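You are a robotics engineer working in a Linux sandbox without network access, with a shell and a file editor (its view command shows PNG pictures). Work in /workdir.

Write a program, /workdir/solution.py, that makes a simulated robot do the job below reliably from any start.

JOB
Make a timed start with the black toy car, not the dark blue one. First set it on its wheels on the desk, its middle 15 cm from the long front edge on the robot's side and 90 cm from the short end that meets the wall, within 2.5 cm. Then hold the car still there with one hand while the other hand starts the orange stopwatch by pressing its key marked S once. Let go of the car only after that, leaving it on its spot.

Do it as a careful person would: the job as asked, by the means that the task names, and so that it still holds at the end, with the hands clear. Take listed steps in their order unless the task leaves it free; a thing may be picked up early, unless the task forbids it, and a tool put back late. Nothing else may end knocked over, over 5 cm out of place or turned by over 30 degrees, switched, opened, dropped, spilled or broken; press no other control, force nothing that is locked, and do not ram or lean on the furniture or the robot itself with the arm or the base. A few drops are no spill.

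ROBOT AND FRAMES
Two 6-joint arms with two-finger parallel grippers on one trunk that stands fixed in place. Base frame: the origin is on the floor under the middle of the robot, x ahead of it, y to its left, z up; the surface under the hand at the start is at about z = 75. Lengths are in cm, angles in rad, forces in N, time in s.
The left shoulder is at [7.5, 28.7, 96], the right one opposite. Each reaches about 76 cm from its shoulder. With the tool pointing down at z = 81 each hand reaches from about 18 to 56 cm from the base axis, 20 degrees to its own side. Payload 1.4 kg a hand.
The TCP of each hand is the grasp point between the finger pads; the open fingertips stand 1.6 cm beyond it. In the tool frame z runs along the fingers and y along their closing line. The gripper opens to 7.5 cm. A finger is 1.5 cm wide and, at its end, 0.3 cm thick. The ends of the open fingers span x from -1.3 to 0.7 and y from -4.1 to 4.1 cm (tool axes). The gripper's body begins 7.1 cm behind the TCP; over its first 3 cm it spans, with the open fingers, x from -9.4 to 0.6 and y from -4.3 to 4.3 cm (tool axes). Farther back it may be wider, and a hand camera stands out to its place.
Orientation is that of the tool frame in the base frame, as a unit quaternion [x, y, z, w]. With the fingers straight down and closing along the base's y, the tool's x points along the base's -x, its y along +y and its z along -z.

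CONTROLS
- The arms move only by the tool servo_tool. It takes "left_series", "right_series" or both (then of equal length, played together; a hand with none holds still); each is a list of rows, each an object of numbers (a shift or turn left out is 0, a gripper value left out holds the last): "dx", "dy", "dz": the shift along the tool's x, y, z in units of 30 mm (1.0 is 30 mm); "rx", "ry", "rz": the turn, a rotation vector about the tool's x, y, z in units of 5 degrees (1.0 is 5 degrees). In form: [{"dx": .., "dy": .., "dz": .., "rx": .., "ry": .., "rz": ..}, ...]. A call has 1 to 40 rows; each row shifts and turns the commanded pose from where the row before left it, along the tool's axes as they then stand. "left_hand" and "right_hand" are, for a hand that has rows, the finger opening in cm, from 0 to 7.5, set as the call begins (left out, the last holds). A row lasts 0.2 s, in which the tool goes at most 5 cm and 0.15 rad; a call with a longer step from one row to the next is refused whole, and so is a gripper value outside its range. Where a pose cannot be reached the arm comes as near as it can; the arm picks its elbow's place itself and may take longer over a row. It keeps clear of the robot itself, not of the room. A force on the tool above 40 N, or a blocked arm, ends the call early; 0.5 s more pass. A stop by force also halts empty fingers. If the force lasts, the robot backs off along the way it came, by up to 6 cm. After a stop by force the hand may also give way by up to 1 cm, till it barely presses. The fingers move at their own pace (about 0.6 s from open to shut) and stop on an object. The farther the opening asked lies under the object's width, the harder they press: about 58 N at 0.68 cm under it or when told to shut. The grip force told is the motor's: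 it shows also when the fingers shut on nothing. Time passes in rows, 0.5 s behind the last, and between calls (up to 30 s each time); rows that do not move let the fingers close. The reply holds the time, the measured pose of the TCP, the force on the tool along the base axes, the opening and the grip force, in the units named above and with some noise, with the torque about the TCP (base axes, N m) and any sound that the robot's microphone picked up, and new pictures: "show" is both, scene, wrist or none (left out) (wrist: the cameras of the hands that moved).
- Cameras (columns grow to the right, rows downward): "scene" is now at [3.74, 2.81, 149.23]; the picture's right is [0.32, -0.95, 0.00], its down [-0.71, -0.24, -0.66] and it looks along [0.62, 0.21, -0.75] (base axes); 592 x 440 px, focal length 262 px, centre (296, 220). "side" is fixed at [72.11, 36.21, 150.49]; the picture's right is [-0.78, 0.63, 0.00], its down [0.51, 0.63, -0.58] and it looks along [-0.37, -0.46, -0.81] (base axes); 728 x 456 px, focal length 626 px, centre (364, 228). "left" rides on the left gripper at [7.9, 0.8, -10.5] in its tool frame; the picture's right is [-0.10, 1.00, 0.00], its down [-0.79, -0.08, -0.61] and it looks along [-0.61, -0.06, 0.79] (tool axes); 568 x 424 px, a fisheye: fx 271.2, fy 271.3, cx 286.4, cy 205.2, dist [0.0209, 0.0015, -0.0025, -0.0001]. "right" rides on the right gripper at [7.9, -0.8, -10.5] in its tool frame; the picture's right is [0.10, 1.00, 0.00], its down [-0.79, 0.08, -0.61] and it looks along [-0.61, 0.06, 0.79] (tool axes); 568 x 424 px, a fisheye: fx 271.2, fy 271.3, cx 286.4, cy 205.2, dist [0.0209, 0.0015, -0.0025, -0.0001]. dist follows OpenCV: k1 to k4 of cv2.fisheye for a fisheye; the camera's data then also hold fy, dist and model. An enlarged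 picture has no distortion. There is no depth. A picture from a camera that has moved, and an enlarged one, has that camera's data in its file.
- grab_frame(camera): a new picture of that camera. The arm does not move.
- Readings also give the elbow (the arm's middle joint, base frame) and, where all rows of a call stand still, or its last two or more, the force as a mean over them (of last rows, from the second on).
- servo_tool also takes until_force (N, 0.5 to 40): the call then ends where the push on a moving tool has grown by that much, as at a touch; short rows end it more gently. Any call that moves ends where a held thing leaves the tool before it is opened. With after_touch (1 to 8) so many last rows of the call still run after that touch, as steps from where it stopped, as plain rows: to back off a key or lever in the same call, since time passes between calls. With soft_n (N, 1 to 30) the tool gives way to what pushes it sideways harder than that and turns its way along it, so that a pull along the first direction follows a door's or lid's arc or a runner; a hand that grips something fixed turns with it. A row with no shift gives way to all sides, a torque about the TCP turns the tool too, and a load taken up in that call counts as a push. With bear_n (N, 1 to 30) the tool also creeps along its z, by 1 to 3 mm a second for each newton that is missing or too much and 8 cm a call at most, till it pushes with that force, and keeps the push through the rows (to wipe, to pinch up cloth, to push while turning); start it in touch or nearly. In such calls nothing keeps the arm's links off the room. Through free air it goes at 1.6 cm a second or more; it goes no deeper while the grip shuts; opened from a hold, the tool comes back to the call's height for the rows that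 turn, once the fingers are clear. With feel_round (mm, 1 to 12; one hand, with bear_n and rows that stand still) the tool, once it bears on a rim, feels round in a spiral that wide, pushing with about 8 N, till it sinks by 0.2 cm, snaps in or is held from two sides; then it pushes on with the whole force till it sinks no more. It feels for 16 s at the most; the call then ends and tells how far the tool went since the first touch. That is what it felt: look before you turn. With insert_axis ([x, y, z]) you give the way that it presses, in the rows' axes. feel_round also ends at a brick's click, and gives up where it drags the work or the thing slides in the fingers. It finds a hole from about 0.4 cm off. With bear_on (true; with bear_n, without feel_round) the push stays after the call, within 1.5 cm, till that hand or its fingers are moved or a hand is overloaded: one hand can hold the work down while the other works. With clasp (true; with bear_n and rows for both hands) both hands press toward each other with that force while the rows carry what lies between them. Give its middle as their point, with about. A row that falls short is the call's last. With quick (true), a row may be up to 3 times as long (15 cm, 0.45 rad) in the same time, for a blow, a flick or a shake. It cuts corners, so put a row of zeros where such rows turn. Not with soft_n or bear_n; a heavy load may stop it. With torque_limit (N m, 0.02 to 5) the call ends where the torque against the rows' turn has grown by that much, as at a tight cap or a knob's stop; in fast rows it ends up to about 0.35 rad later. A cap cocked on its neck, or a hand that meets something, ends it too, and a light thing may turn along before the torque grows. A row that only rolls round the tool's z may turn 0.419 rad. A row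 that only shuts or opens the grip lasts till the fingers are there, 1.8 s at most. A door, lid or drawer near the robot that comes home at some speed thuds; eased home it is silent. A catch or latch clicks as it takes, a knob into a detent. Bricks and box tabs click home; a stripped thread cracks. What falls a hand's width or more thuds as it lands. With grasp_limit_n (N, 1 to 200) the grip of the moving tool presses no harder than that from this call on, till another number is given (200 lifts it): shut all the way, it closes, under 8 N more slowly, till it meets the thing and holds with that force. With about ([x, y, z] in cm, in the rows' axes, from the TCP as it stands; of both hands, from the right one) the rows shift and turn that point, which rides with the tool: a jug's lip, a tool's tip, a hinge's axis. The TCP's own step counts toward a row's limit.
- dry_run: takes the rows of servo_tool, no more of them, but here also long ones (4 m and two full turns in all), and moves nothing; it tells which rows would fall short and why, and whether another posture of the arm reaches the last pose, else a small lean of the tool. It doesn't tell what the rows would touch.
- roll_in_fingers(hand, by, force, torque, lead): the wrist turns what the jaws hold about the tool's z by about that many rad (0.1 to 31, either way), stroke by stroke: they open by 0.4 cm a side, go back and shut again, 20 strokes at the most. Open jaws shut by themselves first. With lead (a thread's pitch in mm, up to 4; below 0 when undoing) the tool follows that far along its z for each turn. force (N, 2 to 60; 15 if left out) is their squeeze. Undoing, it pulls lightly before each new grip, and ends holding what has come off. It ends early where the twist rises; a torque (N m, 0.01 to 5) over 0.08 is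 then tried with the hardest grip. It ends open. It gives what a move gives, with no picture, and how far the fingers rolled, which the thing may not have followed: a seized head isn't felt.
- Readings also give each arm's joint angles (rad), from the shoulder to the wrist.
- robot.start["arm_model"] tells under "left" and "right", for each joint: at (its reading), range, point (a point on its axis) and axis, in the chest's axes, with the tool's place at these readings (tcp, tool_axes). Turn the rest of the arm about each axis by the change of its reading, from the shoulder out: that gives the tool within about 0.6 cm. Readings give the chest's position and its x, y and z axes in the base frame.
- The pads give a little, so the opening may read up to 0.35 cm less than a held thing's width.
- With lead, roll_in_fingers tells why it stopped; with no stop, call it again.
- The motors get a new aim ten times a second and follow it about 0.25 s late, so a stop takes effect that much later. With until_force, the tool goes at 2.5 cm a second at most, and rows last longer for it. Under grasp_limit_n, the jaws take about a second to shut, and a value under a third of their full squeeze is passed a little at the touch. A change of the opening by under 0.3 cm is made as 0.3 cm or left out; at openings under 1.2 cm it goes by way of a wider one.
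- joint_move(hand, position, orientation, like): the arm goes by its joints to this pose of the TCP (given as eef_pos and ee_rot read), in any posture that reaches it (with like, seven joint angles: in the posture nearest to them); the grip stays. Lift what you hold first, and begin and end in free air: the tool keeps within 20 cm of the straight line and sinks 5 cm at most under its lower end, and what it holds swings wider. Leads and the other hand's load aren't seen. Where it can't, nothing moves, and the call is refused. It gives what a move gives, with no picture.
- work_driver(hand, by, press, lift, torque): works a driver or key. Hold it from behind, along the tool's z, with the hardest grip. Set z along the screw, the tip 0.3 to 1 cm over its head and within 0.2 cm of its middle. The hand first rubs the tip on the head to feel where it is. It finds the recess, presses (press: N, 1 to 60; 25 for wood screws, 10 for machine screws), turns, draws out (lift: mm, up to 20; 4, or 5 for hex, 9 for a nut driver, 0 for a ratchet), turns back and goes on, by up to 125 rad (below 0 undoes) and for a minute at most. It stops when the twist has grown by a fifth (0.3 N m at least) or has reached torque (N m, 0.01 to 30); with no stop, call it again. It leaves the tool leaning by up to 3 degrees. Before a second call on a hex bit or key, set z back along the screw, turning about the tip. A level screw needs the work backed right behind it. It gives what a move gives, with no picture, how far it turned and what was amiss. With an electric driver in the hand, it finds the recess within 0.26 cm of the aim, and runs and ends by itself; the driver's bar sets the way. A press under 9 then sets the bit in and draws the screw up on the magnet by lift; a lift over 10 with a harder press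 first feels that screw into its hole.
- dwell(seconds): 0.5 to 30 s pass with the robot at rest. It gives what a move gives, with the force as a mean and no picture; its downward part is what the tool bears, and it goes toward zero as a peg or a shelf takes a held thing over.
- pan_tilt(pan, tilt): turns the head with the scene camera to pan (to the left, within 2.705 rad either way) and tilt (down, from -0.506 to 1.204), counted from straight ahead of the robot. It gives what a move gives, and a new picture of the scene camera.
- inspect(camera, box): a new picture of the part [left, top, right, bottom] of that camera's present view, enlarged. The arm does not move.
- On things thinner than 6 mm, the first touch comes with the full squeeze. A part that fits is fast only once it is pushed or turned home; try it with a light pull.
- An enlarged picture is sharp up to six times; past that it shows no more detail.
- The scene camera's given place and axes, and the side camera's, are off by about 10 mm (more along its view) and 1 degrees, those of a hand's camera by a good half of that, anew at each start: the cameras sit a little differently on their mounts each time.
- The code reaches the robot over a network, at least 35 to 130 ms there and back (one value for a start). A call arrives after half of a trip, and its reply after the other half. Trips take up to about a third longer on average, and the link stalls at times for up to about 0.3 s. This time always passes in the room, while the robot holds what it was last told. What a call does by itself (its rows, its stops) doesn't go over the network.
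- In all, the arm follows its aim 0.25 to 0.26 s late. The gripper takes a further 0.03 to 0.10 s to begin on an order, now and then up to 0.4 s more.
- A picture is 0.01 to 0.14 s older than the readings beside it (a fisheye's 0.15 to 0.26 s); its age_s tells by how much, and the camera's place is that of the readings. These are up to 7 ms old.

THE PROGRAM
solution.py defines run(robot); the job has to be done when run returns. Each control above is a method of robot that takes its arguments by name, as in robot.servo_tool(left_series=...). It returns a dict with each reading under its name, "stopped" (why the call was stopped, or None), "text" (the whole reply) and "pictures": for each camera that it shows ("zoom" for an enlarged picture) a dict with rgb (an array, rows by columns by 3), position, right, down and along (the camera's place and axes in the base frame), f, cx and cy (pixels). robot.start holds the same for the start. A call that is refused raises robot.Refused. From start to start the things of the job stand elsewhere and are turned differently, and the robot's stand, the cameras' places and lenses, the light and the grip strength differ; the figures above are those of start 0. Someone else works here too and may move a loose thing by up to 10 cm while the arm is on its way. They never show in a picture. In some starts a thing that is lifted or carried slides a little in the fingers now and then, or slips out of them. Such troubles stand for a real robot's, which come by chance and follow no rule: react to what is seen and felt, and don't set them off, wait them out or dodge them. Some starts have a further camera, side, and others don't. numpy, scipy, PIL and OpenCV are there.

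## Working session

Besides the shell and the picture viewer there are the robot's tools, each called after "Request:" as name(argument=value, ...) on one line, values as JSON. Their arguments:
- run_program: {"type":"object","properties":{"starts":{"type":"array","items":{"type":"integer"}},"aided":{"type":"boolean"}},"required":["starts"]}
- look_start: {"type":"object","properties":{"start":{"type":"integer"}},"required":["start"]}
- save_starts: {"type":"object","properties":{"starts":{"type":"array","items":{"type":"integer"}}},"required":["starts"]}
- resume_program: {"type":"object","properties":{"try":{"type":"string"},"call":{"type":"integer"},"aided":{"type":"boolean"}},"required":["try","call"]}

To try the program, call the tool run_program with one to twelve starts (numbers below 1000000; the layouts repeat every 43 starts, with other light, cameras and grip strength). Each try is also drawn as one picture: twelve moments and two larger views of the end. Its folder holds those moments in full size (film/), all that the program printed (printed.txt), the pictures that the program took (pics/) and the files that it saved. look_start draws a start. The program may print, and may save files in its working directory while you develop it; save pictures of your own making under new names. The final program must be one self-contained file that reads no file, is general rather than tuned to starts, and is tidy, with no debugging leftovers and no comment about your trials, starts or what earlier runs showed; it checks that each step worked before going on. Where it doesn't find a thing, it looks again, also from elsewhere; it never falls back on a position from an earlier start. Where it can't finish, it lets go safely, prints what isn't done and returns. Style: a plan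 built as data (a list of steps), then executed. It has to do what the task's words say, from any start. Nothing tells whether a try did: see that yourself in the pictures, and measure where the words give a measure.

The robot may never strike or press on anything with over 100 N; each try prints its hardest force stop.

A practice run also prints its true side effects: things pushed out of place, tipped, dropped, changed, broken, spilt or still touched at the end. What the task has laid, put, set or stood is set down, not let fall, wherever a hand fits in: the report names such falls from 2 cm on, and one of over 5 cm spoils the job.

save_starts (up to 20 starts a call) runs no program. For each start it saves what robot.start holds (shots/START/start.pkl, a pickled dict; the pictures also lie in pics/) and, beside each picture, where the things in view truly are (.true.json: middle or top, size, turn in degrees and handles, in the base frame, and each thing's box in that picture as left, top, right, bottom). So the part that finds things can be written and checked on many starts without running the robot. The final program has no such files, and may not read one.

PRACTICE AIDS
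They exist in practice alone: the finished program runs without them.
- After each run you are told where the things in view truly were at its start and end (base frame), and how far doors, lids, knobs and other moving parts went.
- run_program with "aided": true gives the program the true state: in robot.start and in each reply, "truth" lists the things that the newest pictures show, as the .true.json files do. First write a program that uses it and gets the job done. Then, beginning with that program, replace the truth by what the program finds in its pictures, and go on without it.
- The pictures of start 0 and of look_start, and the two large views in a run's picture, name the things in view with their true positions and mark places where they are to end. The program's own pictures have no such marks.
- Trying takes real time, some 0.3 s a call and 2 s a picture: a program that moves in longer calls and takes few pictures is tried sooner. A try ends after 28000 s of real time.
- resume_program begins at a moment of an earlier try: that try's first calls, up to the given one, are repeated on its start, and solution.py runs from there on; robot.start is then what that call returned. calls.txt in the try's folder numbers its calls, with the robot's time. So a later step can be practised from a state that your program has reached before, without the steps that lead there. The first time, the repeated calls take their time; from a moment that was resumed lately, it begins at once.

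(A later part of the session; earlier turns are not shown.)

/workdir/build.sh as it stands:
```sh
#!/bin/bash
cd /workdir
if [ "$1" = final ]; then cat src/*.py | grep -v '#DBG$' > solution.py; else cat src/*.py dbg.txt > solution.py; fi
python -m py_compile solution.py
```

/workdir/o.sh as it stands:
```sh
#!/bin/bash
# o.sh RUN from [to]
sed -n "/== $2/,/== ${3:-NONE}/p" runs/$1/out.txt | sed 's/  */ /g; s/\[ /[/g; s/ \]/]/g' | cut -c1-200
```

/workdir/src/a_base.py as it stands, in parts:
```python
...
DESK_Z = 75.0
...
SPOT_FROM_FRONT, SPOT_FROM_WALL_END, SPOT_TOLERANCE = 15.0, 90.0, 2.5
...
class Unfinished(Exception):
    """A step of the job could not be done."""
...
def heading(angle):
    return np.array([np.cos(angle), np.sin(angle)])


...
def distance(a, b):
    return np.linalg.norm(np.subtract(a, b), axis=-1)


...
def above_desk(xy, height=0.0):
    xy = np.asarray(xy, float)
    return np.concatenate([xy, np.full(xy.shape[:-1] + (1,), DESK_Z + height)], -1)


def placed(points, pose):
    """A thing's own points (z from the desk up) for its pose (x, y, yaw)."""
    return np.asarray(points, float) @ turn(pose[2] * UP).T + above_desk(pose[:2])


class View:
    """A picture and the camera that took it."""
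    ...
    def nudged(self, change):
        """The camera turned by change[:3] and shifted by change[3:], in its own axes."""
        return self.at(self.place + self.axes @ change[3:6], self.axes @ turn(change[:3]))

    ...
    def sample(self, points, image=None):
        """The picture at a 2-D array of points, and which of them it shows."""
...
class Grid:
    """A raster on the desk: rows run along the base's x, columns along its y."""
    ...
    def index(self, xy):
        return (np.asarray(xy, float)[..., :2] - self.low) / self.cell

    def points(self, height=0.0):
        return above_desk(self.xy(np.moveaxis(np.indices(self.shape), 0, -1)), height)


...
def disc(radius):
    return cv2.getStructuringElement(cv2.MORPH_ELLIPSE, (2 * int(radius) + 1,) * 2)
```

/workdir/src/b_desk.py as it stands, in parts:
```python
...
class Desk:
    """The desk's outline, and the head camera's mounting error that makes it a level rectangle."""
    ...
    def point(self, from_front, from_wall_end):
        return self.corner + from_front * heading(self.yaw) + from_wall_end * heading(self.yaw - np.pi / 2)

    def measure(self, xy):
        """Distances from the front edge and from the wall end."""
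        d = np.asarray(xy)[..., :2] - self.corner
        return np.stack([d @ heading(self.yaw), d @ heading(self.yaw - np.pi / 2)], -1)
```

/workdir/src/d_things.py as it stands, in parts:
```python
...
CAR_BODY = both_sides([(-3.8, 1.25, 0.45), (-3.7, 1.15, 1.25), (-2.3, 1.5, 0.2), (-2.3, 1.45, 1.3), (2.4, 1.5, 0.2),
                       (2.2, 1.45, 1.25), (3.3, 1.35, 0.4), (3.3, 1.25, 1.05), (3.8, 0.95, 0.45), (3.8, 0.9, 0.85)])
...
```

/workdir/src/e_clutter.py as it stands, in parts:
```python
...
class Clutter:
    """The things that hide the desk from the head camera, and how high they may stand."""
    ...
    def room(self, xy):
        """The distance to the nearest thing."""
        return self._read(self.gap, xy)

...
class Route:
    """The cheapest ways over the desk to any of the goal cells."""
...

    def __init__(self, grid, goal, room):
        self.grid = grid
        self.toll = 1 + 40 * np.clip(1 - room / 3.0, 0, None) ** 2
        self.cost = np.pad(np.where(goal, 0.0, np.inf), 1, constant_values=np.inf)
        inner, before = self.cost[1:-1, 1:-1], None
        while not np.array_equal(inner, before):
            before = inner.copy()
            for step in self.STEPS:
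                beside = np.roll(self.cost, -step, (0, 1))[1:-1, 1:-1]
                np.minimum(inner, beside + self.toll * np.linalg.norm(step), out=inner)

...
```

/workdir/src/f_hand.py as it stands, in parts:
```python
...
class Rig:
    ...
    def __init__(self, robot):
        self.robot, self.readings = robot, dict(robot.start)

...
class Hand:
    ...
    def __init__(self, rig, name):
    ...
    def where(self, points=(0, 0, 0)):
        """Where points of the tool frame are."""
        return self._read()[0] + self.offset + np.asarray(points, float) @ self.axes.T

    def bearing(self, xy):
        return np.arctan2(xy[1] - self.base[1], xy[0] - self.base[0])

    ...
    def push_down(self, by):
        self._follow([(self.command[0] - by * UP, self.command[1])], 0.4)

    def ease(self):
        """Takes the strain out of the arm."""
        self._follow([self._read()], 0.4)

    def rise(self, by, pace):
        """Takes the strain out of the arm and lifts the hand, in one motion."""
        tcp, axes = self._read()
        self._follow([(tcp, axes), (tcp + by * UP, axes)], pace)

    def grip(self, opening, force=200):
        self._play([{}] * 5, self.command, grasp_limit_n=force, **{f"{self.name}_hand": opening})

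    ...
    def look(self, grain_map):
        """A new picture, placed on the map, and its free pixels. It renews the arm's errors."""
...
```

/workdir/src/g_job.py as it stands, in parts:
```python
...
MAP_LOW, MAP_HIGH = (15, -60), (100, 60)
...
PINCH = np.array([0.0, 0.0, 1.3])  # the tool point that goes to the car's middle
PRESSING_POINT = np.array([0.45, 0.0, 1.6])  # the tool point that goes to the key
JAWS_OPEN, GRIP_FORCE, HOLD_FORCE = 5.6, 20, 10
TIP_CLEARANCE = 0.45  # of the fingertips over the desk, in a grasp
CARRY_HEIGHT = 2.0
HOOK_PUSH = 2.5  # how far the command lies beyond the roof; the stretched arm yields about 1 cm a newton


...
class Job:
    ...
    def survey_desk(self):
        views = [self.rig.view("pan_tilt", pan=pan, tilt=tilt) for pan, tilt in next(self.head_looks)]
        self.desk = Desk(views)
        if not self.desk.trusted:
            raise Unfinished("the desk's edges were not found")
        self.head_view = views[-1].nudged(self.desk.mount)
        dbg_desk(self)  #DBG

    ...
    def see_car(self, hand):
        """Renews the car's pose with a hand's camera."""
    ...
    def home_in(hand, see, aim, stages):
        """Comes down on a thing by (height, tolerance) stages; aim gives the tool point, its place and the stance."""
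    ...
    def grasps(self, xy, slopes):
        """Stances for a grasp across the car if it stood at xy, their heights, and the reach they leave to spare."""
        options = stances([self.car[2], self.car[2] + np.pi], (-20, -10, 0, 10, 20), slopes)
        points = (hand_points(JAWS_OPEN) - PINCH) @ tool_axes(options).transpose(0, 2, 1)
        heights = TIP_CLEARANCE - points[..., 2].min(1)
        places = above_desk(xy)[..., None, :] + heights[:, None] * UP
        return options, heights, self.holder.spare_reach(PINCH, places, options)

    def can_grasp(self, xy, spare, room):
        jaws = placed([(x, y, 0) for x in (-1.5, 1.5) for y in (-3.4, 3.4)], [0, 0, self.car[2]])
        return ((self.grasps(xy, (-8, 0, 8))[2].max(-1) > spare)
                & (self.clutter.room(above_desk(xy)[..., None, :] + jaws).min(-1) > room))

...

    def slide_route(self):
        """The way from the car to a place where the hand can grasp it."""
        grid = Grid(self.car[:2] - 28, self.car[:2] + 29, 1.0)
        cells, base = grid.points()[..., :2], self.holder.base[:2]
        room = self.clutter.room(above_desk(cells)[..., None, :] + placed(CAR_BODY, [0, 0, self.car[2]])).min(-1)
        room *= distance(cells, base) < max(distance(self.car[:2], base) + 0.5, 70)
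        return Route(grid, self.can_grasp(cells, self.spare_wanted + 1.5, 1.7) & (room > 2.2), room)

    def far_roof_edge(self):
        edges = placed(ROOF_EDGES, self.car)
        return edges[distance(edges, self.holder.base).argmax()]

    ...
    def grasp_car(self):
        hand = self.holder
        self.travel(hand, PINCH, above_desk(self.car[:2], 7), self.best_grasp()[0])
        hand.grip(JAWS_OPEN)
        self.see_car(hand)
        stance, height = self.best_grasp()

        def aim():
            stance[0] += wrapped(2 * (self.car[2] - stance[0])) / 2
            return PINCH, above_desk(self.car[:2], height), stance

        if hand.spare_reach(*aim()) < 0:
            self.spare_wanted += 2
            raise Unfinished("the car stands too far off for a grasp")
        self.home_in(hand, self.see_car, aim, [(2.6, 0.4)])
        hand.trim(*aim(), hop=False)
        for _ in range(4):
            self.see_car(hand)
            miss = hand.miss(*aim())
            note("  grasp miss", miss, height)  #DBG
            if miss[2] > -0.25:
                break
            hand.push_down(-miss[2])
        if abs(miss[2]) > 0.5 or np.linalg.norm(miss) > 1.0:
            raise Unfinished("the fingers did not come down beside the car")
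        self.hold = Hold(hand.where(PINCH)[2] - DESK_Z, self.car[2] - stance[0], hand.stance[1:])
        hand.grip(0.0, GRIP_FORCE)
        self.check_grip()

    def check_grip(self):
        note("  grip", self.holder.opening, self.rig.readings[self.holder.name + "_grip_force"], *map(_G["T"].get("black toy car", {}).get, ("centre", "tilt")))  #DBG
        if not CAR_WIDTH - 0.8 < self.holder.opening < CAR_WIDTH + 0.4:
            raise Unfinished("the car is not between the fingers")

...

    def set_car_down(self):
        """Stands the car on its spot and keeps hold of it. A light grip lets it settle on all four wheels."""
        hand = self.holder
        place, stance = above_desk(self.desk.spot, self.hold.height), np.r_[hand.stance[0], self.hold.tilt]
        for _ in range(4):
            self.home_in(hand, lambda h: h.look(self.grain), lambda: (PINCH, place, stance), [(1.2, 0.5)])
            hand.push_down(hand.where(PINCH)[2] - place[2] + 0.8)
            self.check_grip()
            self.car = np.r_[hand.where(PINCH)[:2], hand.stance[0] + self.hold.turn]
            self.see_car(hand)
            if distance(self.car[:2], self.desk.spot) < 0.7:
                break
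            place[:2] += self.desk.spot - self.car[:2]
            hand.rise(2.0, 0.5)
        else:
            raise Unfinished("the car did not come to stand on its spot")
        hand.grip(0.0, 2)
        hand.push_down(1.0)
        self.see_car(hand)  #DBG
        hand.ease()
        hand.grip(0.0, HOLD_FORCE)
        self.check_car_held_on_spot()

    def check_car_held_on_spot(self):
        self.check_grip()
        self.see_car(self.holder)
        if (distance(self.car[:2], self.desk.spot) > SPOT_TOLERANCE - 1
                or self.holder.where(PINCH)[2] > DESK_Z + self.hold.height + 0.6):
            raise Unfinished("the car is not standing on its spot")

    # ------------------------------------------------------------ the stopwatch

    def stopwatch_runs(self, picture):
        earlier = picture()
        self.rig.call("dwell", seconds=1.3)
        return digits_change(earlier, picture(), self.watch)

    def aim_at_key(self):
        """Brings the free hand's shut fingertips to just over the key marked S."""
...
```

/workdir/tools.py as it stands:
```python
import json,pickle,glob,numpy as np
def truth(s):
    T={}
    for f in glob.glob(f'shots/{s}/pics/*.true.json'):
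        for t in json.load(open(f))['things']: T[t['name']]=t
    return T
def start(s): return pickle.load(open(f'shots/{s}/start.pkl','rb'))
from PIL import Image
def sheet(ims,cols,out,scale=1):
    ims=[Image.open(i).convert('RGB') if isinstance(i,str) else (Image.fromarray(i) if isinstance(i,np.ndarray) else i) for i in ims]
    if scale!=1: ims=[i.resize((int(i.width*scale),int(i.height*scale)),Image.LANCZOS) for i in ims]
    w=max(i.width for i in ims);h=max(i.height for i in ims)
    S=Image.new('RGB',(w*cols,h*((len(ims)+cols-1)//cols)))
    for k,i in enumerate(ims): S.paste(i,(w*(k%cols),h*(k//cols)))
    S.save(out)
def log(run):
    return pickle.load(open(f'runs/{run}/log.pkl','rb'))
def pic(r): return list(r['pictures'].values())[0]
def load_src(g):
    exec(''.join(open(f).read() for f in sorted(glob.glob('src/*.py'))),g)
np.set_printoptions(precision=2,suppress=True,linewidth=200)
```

```bash
cd /workdir && ./o.sh 013_start10 carry_car clear_hands | grep -v "watch#\|look l" | head -62 | cut -c1-150; ./o.sh 013_start6 carry_car grasp_car | head -30 | cut -c1-150
```

```text
== carry_car 111.2
 grip 2.88 16.5 [61.7, -32.0, 78.6] 0
 look r fit 6.5/0 pinch [62.9 -32.04 78.31] cmd [-0.06 -0.05 -0.] [-0.1 -0.2 0.] F [-7.5, 0.2, -1.5]
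 grip 2.88 16.3 [53.3, -33.5, 77.9] 1
 look r fit 6.3/0 pinch [54.34 -33.62 77.62] cmd [0.24 -0.15 0.69] [0.1 -1.2 0.2] F [5.4, 0.2, -1.7]
 grip 2.88 16.8 [45.4, -31.1, 78.3] 1
 look r fit 5.8/0 pinch [46.3 -31.2 77.99] cmd [0.19 0.01 0.37] [-0.4 -1.1 -0.3] F [4.0, -0.5, -2.3]
 grip 2.88 16.6 [40.8, -24.1, 78.6] 5
 look r fit 7.0/0 pinch [41.59 -24.11 78.18] cmd [-0.03 -0.01 0.14] [-0. -0.7 -0.4] F [2.8, 0.5, -1.4]
 grip 2.88 16.4 [39.7, -17.2, 78.9] 5
 look r fit 7.7/0 pinch [40.44 -17.18 78.51] cmd [0.27 -0. -0.18] [-0.1 -0.3 -0.7] F [-3.4, -1.7, 1.0]
 grip 2.88 16.4 [39.7, -17.0, 78.5] 5
 look r fit 8.3/0 pinch [40.52 -16.86 78.09] cmd [-0.03 0.06 0.17] [0.3 -0.8 -0.] F [2.7, 1.3, -0.9]
== set_car_down 128.8
 miss 1.2 [0.15 -0.02 -0.58] [-9.89 19.74 3.84] [-9.89 18.9 3.65]
 look r fit 8.2/0 pinch [40.2 -16.97 77.87] cmd [0.43 0.16 -0.2] [0.3 -0.5 -0.2] F [-4.3, -0.8, -0.4]
 miss 1.2 [0.46 0.09 -0.37] [-9.89 19.74 3.84] [-9.66 19.91 3.95]
 look r fit 8.0/0 pinch [40.81 -16.82 77.46] cmd [0.31 0.09 -0.17] [0.1 -0. 0.1] F [-2.9, -0.1, 0.4]
 miss 1.2 [-0.15 -0.06 0.05] [-9.89 19.74 3.84] [-10.06 20.33 4.]
 grip 2.88 16.2 [40.5, -16.8, 76.3] 4
 look r fit 7.5/0 pinch [41.34 -16.64 75.81] cmd [-0.15 -0.11 -0.5] [-0. 0.6 0.1] F [0.0, 0.8, 1.9]
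 car#10 [41.11 -16.5] 528 q0.98 b0.10 err [0. 0.19] z 76.3 -10.0 4
 look r fit 7.3/0 pinch [41.66 -16.54 75.74] cmd [-0.45 -0.21 -1.35] [-0.3 1.2 -0.1] F [-4.0, -1.6, 7.9]
 car#11 [41.47 -16.46] 527 q0.98 b0.10 err [-0.04 0.12] z 76.2 -10.0 4
 grip 2.88 9.7 [40.9, -16.7, 76.2] 3
 look r fit 7.3/0 pinch [41.71 -16.53 75.75] cmd [-0.04 -0.06 -0.13] [-0.1 0.1 -0.1] F [0.7, -0.5, 0.7]
 car#12 [41.51 -16.41] 528 q0.98 b0.10 err [0. 0.17] z 76.2 -10.0 3
== aim_at_key 146.2
 miss 3.0 [-0.23 0.4 -5.13] [0. 12. 0.] [1.92 15.93 -3.98]
 miss 3.0 [0.47 -0.08 0.7] [0. 12. 0.] [-0.46 11.67 0.68]
 miss 1.0 [0.47 -0.08 -1.3] [0. 12. 0.] [-0.46 11.67 0.68]
 miss 1.0 [-0.11 -0.1 -0.01] [0. 12. 0.] [0.21 11.97 0.5]
== check_car_held_on_spot 165.7
 grip 2.88 9.9 [40.9, -16.7, 76.2] 3
 look r fit 7.3/0 pinch [41.71 -16.53 75.75] cmd [-0.04 -0.06 -0.13] [-0.1 0.1 -0.1] F [-0.3, 0.7, 0.7]
 car#16 [42.2 -16.61] 706 q0.97 b0.12 err [0.69 -0.03] z 76.2 -10.0 3
FAILED the car is not standing on its spot
== clear_hands 165.7
== carry_car 229.1
 grip 2.92 16.5 [40.5, -16.2, 77.9] 0
 look r fit 8.0/0 pinch [41.36 -16.2 77.56] cmd [-0.03 -0.03 0.32] [0.1 -0.1 -0.1] F [3.1, 0.6, -1.6]
 grip 2.92 16.0 [39.5, -17.6, 77.9] 1
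 look r fit 8.2/0 pinch [40.37 -17.55 77.51] cmd [0.18 0.02 0.42] [0.2 -0.8 0.1] F [2.5, 2.8, -1.8]
 grip 2.92 16.5 [39.5, -17.7, 77.9] 1
 look r fit 8.2/0 pinch [40.32 -17.7 77.5] cmd [0.29 0.06 0.39] [0.3 -1. 0.1] F [1.1, 0.6, -1.2]
== set_car_down 234.1
 miss 1.2 [0.31 0.06 -0.39] [-10.02 20.37 0.24] [-10.02 19.43 -0.13]
 look r fit 8.1/0 pinch [40.52 -17.74 77.6] cmd [0.45 0.15 -0.08] [0.2 -0.4 0.] F [-3.0, -0.9, 0.9]
 miss 1.2 [0.11 0.1 -0.49] [-10.02 20.37 0.24] [-9.94 20.97 0.43]
 grip 2.9 16.3 [40.6, -17.5, 76.2] 3
 look r fit 7.4/0 pinch [41.42 -17.48 75.91] cmd [-0.38 -0.15 -0.82] [-0.3 0.8 0.] F [-2.7, -1.4, 4.2]
 car#22 [41.01 -17.33] 348 q0.99 b0.10 err [-0.18 0.81] z 76.2 -10.0 3
 look r fit 7.1/0 pinch [42.59 -17.54 75.74] cmd [-1.36 -0.27 -1.65] [-0.4 3.3 0.2] F [-3.1, -1.6, 8.9]
 car#23 [42.09 -17.37] 349 q0.99 b0.10 err [-0.3 0.87] z 76.1 -10.0 0
 grip 2.94 5.5 [41.8, -17.6, 76.2] 0
 look r fit 7.1/0 pinch [42.63 -17.54 75.75] cmd [-0.12 0.07 -0.11] [0.3 0.2 -0.] F [0.1, -0.1, 0.9]
 car#24 [42.18 -17.35] 350 q0.98 b0.10 err [-0.2 0.89] z 76.2 -10.0 0
FAILED the car is not standing on its spot
== clear_hands 249.1
== carry_car 299.7
 grip 2.92 17.1 [41.2, -17.5, 77.7] 1
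 look r fit 8.2/0 pinch [42.28 -17.38 77.27] cmd [0.09 -0.01 0.57] [0.3 -0.7 -0.1] F [2.5, 0.5, -2.3]
== carry_car 97.2
 grip 2.89 15.6 [61.3, -30.0, 77.0] 1
 look r fit 7.8/0 pinch [62.27 -29.84 77.22] cmd [0.28 -0.07 1.08] [0.2 -1. -0.2] F [3.0, 0.8, -2.0]
 text stopped in row 8 (right hand): the held thing left the tool; the commanded pose is now the measured one ['stopped in row 8 (right hand): the hel
FAILED the right arm stopped in row 8 (right hand): the held thing left the tool; the commanded pose is now the measured one
== clear_hands 102.1
== survey_desk 113.9
desk [40.21 -12.55] -0.0027583383791594976 {'front': 1049, 'wall': 256, 'back': 763, 'free': 210}
== find_things 122.1
candidate [56.99 -29.76 5.58] s0.82 q0.99 b0.08
car [56.99 -29.76 5.58] [56.96 -30.25 76.2] watch [40.03 10.04 0.01] [40.16 9.45 75.8]
digits 1.8938751 0.3106537 21.5349
== sight_fingertips 131.8
== draw_car_near 133.1
== grasp_car 133.1
== carry_car 158.2
 grip 2.89 15.5 [56.2, -29.4, 76.8] 2
 look r fit 6.9/0 pinch [56.84 -30.01 76.65] cmd [0.49 -0.17 1.24] [-0.1 -1.7 -0.1] F [0.9, 0.3, -2.4]
 grip 2.89 15.5 [48.3, -29.1, 77.7] 1
 look r fit 6.4/0 pinch [48.84 -29.7 77.58] cmd [0.31 0.01 0.51] [0.1 -1.3 0.2] F [3.2, -0.2, -1.3]
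 grip 2.89 15.9 [42.4, -23.0, 77.8] 1
 look r fit 6.1/0 pinch [42.91 -23.62 77.68] cmd [0.26 0.14 0.34] [0. -1. -0.1] F [4.1, 0.2, -1.8]
 grip 2.89 16.4 [39.5, -15.0, 77.8] 1
 look r fit 7.7/0 pinch [40.03 -15.51 77.65] cmd [0.14 0.02 0.33] [-0.2 -0.7 0.1] F [2.4, 0.5, -1.2]
 grip 2.89 16.1 [39.6, -12.0, 78.3] 0
 look r fit 8.1/0 pinch [40.13 -12.56 78.14] cmd [0.08 0.03 -0.11] [-0.1 -0.1 -0.1] F [-3.1, -3.1, 0.7]
 grip 2.89 15.6 [39.5, -12.6, 78.1] 1
 look r fit 8.6/0 pinch [40.13 -12.8 78.02] cmd [0.15 0.15 -0.01] [0.1 -0.1 0.5] F [-0.9, -1.0, 0.4]
== set_car_down 175.3
 miss 1.2 [0.08 0.25 -0.81] [-10.52 10.24 4.] [-10.52 10.68 3.75]
```

```bash
cd /workdir && cat > an.py <<'E'
import sys,re,glob
from tools import *
for d in sorted(glob.glob('runs/%s_*'%sys.argv[1])):
    L=log(d[5:]); first={}; last={}; jumps=[]; mx={}
    for i,(c,r) in enumerate(L):
        for t in r.get('truth') or []:
            n=t['name']
            if 'centre' not in t or 'wheel' in n or 'key' in n: continue
            p=np.array(t['centre']); first.setdefault(n,p)
            mx[n]=max(mx.get(n,0),np.linalg.norm(p-first[n]))
            last[n]=p
    txt=open(d+'/out.txt').read()
    sec=txt.split('== set_car_down')[-1].split('== aim')[0]
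    P=np.array([[float(v) for v in m.split()] for m in re.findall(r'pinch \[([^\]]*)\]',sec)])
    st=re.findall(r'miss 1.2 \[[^\]]*\] \[([^\]]*)\]',sec)
    spot=np.array([float(v) for v in re.findall(r'desk \[([^\]]*)\]',txt)[-1].split()])
    goal=last['oak desk'][:2]+[-22.85,1.5]
    tilt=re.findall(r'grip .*\] (\d+)',txt)
    print(d[9:],'err',(last['black toy car'][:2]-goal),'drift',P[-1,:2]-spot if len(P) else None,np.array(st[-1].split(),float).round() if st else None,'tilt',tilt[-1:],{n:round(float(v),1) for n,v in mx.items() if v>0.25 and n!='black toy car'})
E
python an.py 013; python an.py 012
```

```text
start0 err [0.25 0.  ] drift [ 0.44 -0.3 ] [150. -10. -13.] tilt ['0'] {'pen': 109.7}
start1 err [0.65 0.3 ] drift [ 1.15 -0.24] [-20.  10.  12.] tilt ['0'] {'pen': 109.7}
start10 err [0.75 0.1 ] drift [1.18 0.09] [-10.  21.   0.] tilt ['0'] {'pen': 109.7}
start2 err [1.05 0.  ] drift [ 1.07 -0.54] [139. -10. -12.] tilt ['1'] {'pen': 109.7}
start3 err [0.95 0.9 ] drift [0.94 0.28] [150. -10.  -6.] tilt ['3'] {'pen': 109.7}
start4 err [0.35 0.6 ] drift [0.34 0.38] [140.  -0.  -2.] tilt ['1'] {'pen': 109.7}
start5 err [1.15 0.6 ] drift [1.34 0.25] [140.  -0.  -8.] tilt ['0'] {'pen': 109.7, 'clear wrapper': 2.3}
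start6 err [ 0.35 -0.9 ] drift [ 0.95 -0.55] [-11.  10.   4.] tilt ['0'] {'pen': 109.7}
start8 err [0.45 0.5 ] drift [1.02 0.18] [-30.  10.  12.] tilt ['0'] {'pen': 109.7}
start9 err [0.15 0.7 ] drift [0.38 0.51] [150.  -0.  -6.] tilt ['1'] {'pen': 109.7}
start14 err [ 0.85 -0.1 ] drift [0.94 0.04] [-30.  21.  12.] tilt ['0'] {}
start30 err [0.25 0.6 ] drift [0.25 0.54] [150.  -0.  -6.] tilt ['1'] {'pen': 109.7, 'clear wrapper': 3.0}
start7 err [0.15 0.6 ] drift [0.23 0.37] [140.  -0.  -4.] tilt ['1'] {'pen': 109.7}
```

```bash
cd /workdir && cat > route.py <<'E'
import sys
from tools import *
load_src(globals())
def note(*a): pass
ims=[]
for run in sys.argv[1:]:
    L=log(run)
    heads=[View(pic(r)) for c,r in L if c=='pan_tilt'][:3]; desk=Desk(heads)
    t=[View(pic(r)).nudged(desk.mount) for c,r in L if c=='inspect'][:6]
    T={}; path=[]; wr=[]
    for c,r in L:
        for x in r.get('truth') or []:
            T[x['name']]=x
            if x['name']=='black toy car' and x['centre'][2]<76.5: path.append(x['centre'][:2]+[np.radians(x['yaw'])])
            if x['name']=='clear wrapper': wr.append([v for k,v in x.items() if 'corner' in k][0])
    cor=np.array(T['oak desk']['centre'][:2])+[-37.85,91.5]
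    M=lambda p: desk.point(p[0]-cor[0],cor[1]-p[1])
    g=Grid((48,-45),(85,12),0.13)
    im=np.zeros(g.shape+(3,),np.uint8)
    for v in t:
        rgb,seen=v.sample(g.points()); im[seen]=rgb[seen]
    c=Clutter(t,MAP_LOW,MAP_HIGH); c.measure(np.r_[M(path[0]),path[0][2]])
    e=np.uint8(c.room(g.points())==0); im[e>cv2.erode(e,disc(1))]=(255,0,0)
    def poly(P,col): cv2.polylines(im,[cv2.convexHull(np.int32(g.index(P)[:,::-1]))],True,col)
    for p in path: poly(placed(CAR_BODY,np.r_[M(p),p[2]]),(0,200,0))
    if wr: poly(np.array([M(p) for p in wr[-1]]),(0,0,255))
    ims.append(im[::-1,::-1])
sheet(ims,3,'v/a.png')
E
python route.py 013_start5 012_start30 013_start2 013_start1 013_start0 010_start20
```

```text
(no output)
```

View /workdir/v/a.png

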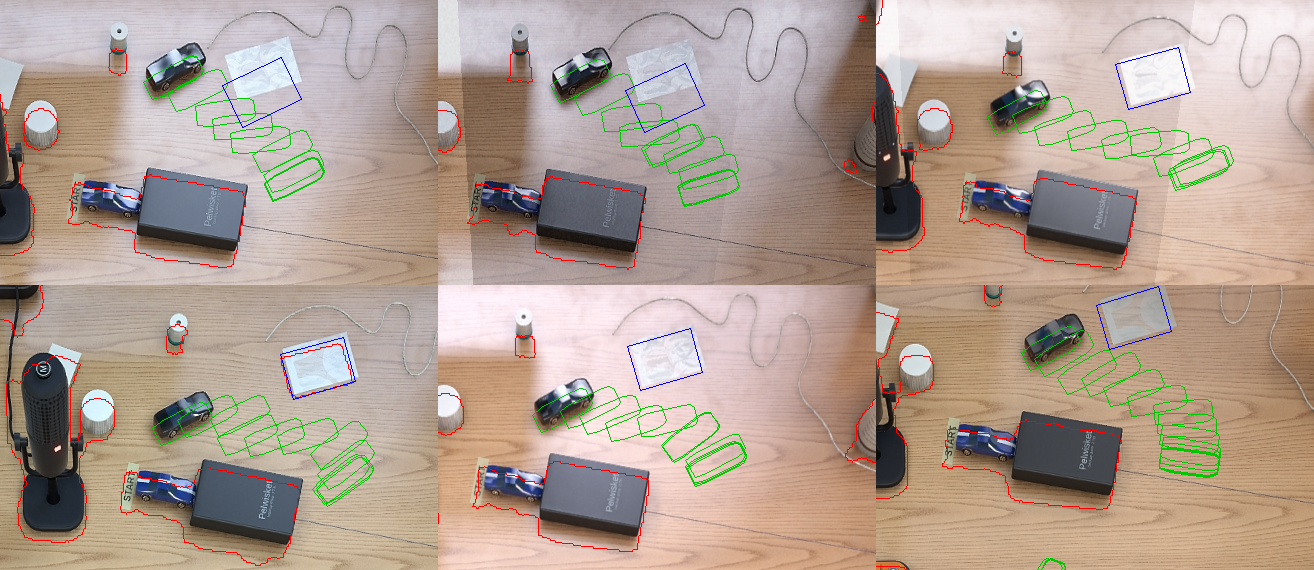

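```bash
cd /workdir && cat > ed.py <<'E'
def sub(f,a,b):
    s=open(f).read(); assert s.count(a)==1,(f,a,s.count(a)); open(f,'w').write(s.replace(a,b))
def between(f,a,b,new):
    s=open(f).read(); i=s.index(a); j=s.index(b,i); open(f,'w').write(s[:i]+new+s[j:])
A='src/a_base.py';B='src/b_desk.py';M='src/c_map.py';T='src/d_things.py';C='src/e_clutter.py';H='src/f_hand.py'; J='src/g_job.py'
E
python - <<'E'
from ed import *
sub(C,"""    def __init__(self, grid, goal, room):
        self.grid = grid
        self.toll = 1 + 40 * np.clip(1 - room / 3.0, 0, None) ** 2
""","""    def __init__(self, grid, goal, room, effort=1.0):
        self.grid = grid
        self.toll = effort * (1 + 40 * np.clip(1 - room / 3.0, 0, None) ** 2)
""")
between(J,"    def slide_route","    def far_roof_edge",'''    def slide_route(self):
        """The way to a place where the hand can grasp the car. It shuns things and far-off places."""
        grid = Grid(self.car[:2] - 28, self.car[:2] + 29, 1.0)
        cells = grid.points()[..., :2]
        reach = distance(cells, self.holder.base[:2])
        room = self.clutter.room(above_desk(cells)[..., None, :] + placed(CAR_BODY, [0, 0, self.car[2]])).min(-1)
        goal = self.can_grasp(cells, self.spare_wanted + 1.5, 1.7) & (room > 2.2)
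        return Route(grid, goal, room, np.exp(np.maximum(reach - 60, 0) / 4))

''')
between(J,"    def set_car_down","    # ------------------------------------------------------------ the stopwatch",'''    def set_car_down(self):
        """Stands the car on its spot and keeps hold of it. A light grip lets it settle on all four wheels."""
        hand, spot = self.holder, self.desk.spot
        place = above_desk(spot - SEATING_DRIFT * heading(hand.bearing(spot)), self.hold.height)
        stance = np.r_[hand.stance[0], self.hold.tilt]
        for tolerance in (0.7, 0.8, 1.0, 1.3):
            self.home_in(hand, lambda h: h.look(self.grain), lambda: (PINCH, place, stance), [(1.2, 0.5)])
            hand.push_down(hand.where(PINCH)[2] - place[2] + 0.6)
            hand.grip(0.0, LIGHT_GRIP)
            hand.push_down(1.0)
            hand.ease()
            hand.grip(0.0, FIRM_GRIP)
            self.check_grip()
            self.car = np.r_[hand.where(PINCH)[:2], hand.stance[0] + self.hold.turn]
            self.see_car(hand)
            if distance(self.car[:2], spot) < tolerance:
                return
            place[:2] += spot - self.car[:2]
            hand.rise(2.0, 0.5)
        raise Unfinished("the car did not come to stand on its spot")

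    def check_car_held_on_spot(self):
        self.check_grip()
        self.see_car(self.holder)
        if (distance(self.car[:2], self.desk.spot) > SPOT_TOLERANCE - 0.7
                or self.holder.where(PINCH)[2] > DESK_Z + self.hold.height + 0.6):
            raise Unfinished("the car is not standing on its spot")

''')
sub(J,"JAWS_OPEN, GRIP_FORCE, HOLD_FORCE = 5.6, 20, 10","JAWS_OPEN, LIGHT_GRIP, FIRM_GRIP = 5.6, 2, 20")
sub(J,"CARRY_HEIGHT = 2.0\n","CARRY_HEIGHT = 2.0\nSEATING_DRIFT = 0.5  # the soft wrist yields outward as it presses down\n")
sub(J,"TIP_CLEARANCE = 0.45  # of the fingertips over the desk, in a grasp","TIP_CLEARANCE = 0.58  # of the fingertips over the desk, in an upright grasp")
sub(J,"heights = TIP_CLEARANCE - points[..., 2].min(1)","heights = TIP_CLEARANCE - points[..., 2].min(1) - 0.8 * np.abs(options[:, 2])")
sub(J,"""        hand.grip(0.0, GRIP_FORCE)
        self.check_grip()
""","""        hand.grip(0.0, FIRM_GRIP)
        self.check_grip()
        hand.look(self.grain)
        self.hold = self.hold._replace(height=hand.where(PINCH)[2] - DESK_Z)
""")
s=open('an.py').read()
s=s.replace("'key' in n","'key' in n or n=='pen'")
s=s.replace("    print(d[9:]","""    c0=[t['centre'] for c,r in L if c=='grab_frame' for t in r.get('truth') or [] if t['name']=='black toy car'][:1]
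    print(d[9:],'moved %.1f'%np.linalg.norm(first['black toy car']-c0[0]),'seats',sec.count('car#'),end=' ')
    print(''""")
open('an.py','w').write(s)
E
./build.sh; python an.py 013 | cut -c1-40
```

```text
start0 moved 0.0 seats 4  err [0.25 0.  
start1 moved 0.0 seats 4  err [0.65 0.3 
start10 moved 0.0 seats 3  err [0.75 0.1
start2 moved 0.0 seats 4  err [1.05 0.  
start3 moved 0.0 seats 3  err [0.95 0.9 
start4 moved 0.0 seats 3  err [0.35 0.6 
start5 moved 0.0 seats 3  err [1.15 0.6 
start6 moved 0.0 seats 4  err [ 0.35 -0.
start8 moved 0.0 seats 3  err [0.45 0.5 
start9 moved 0.0 seats 3  err [0.15 0.7 
```

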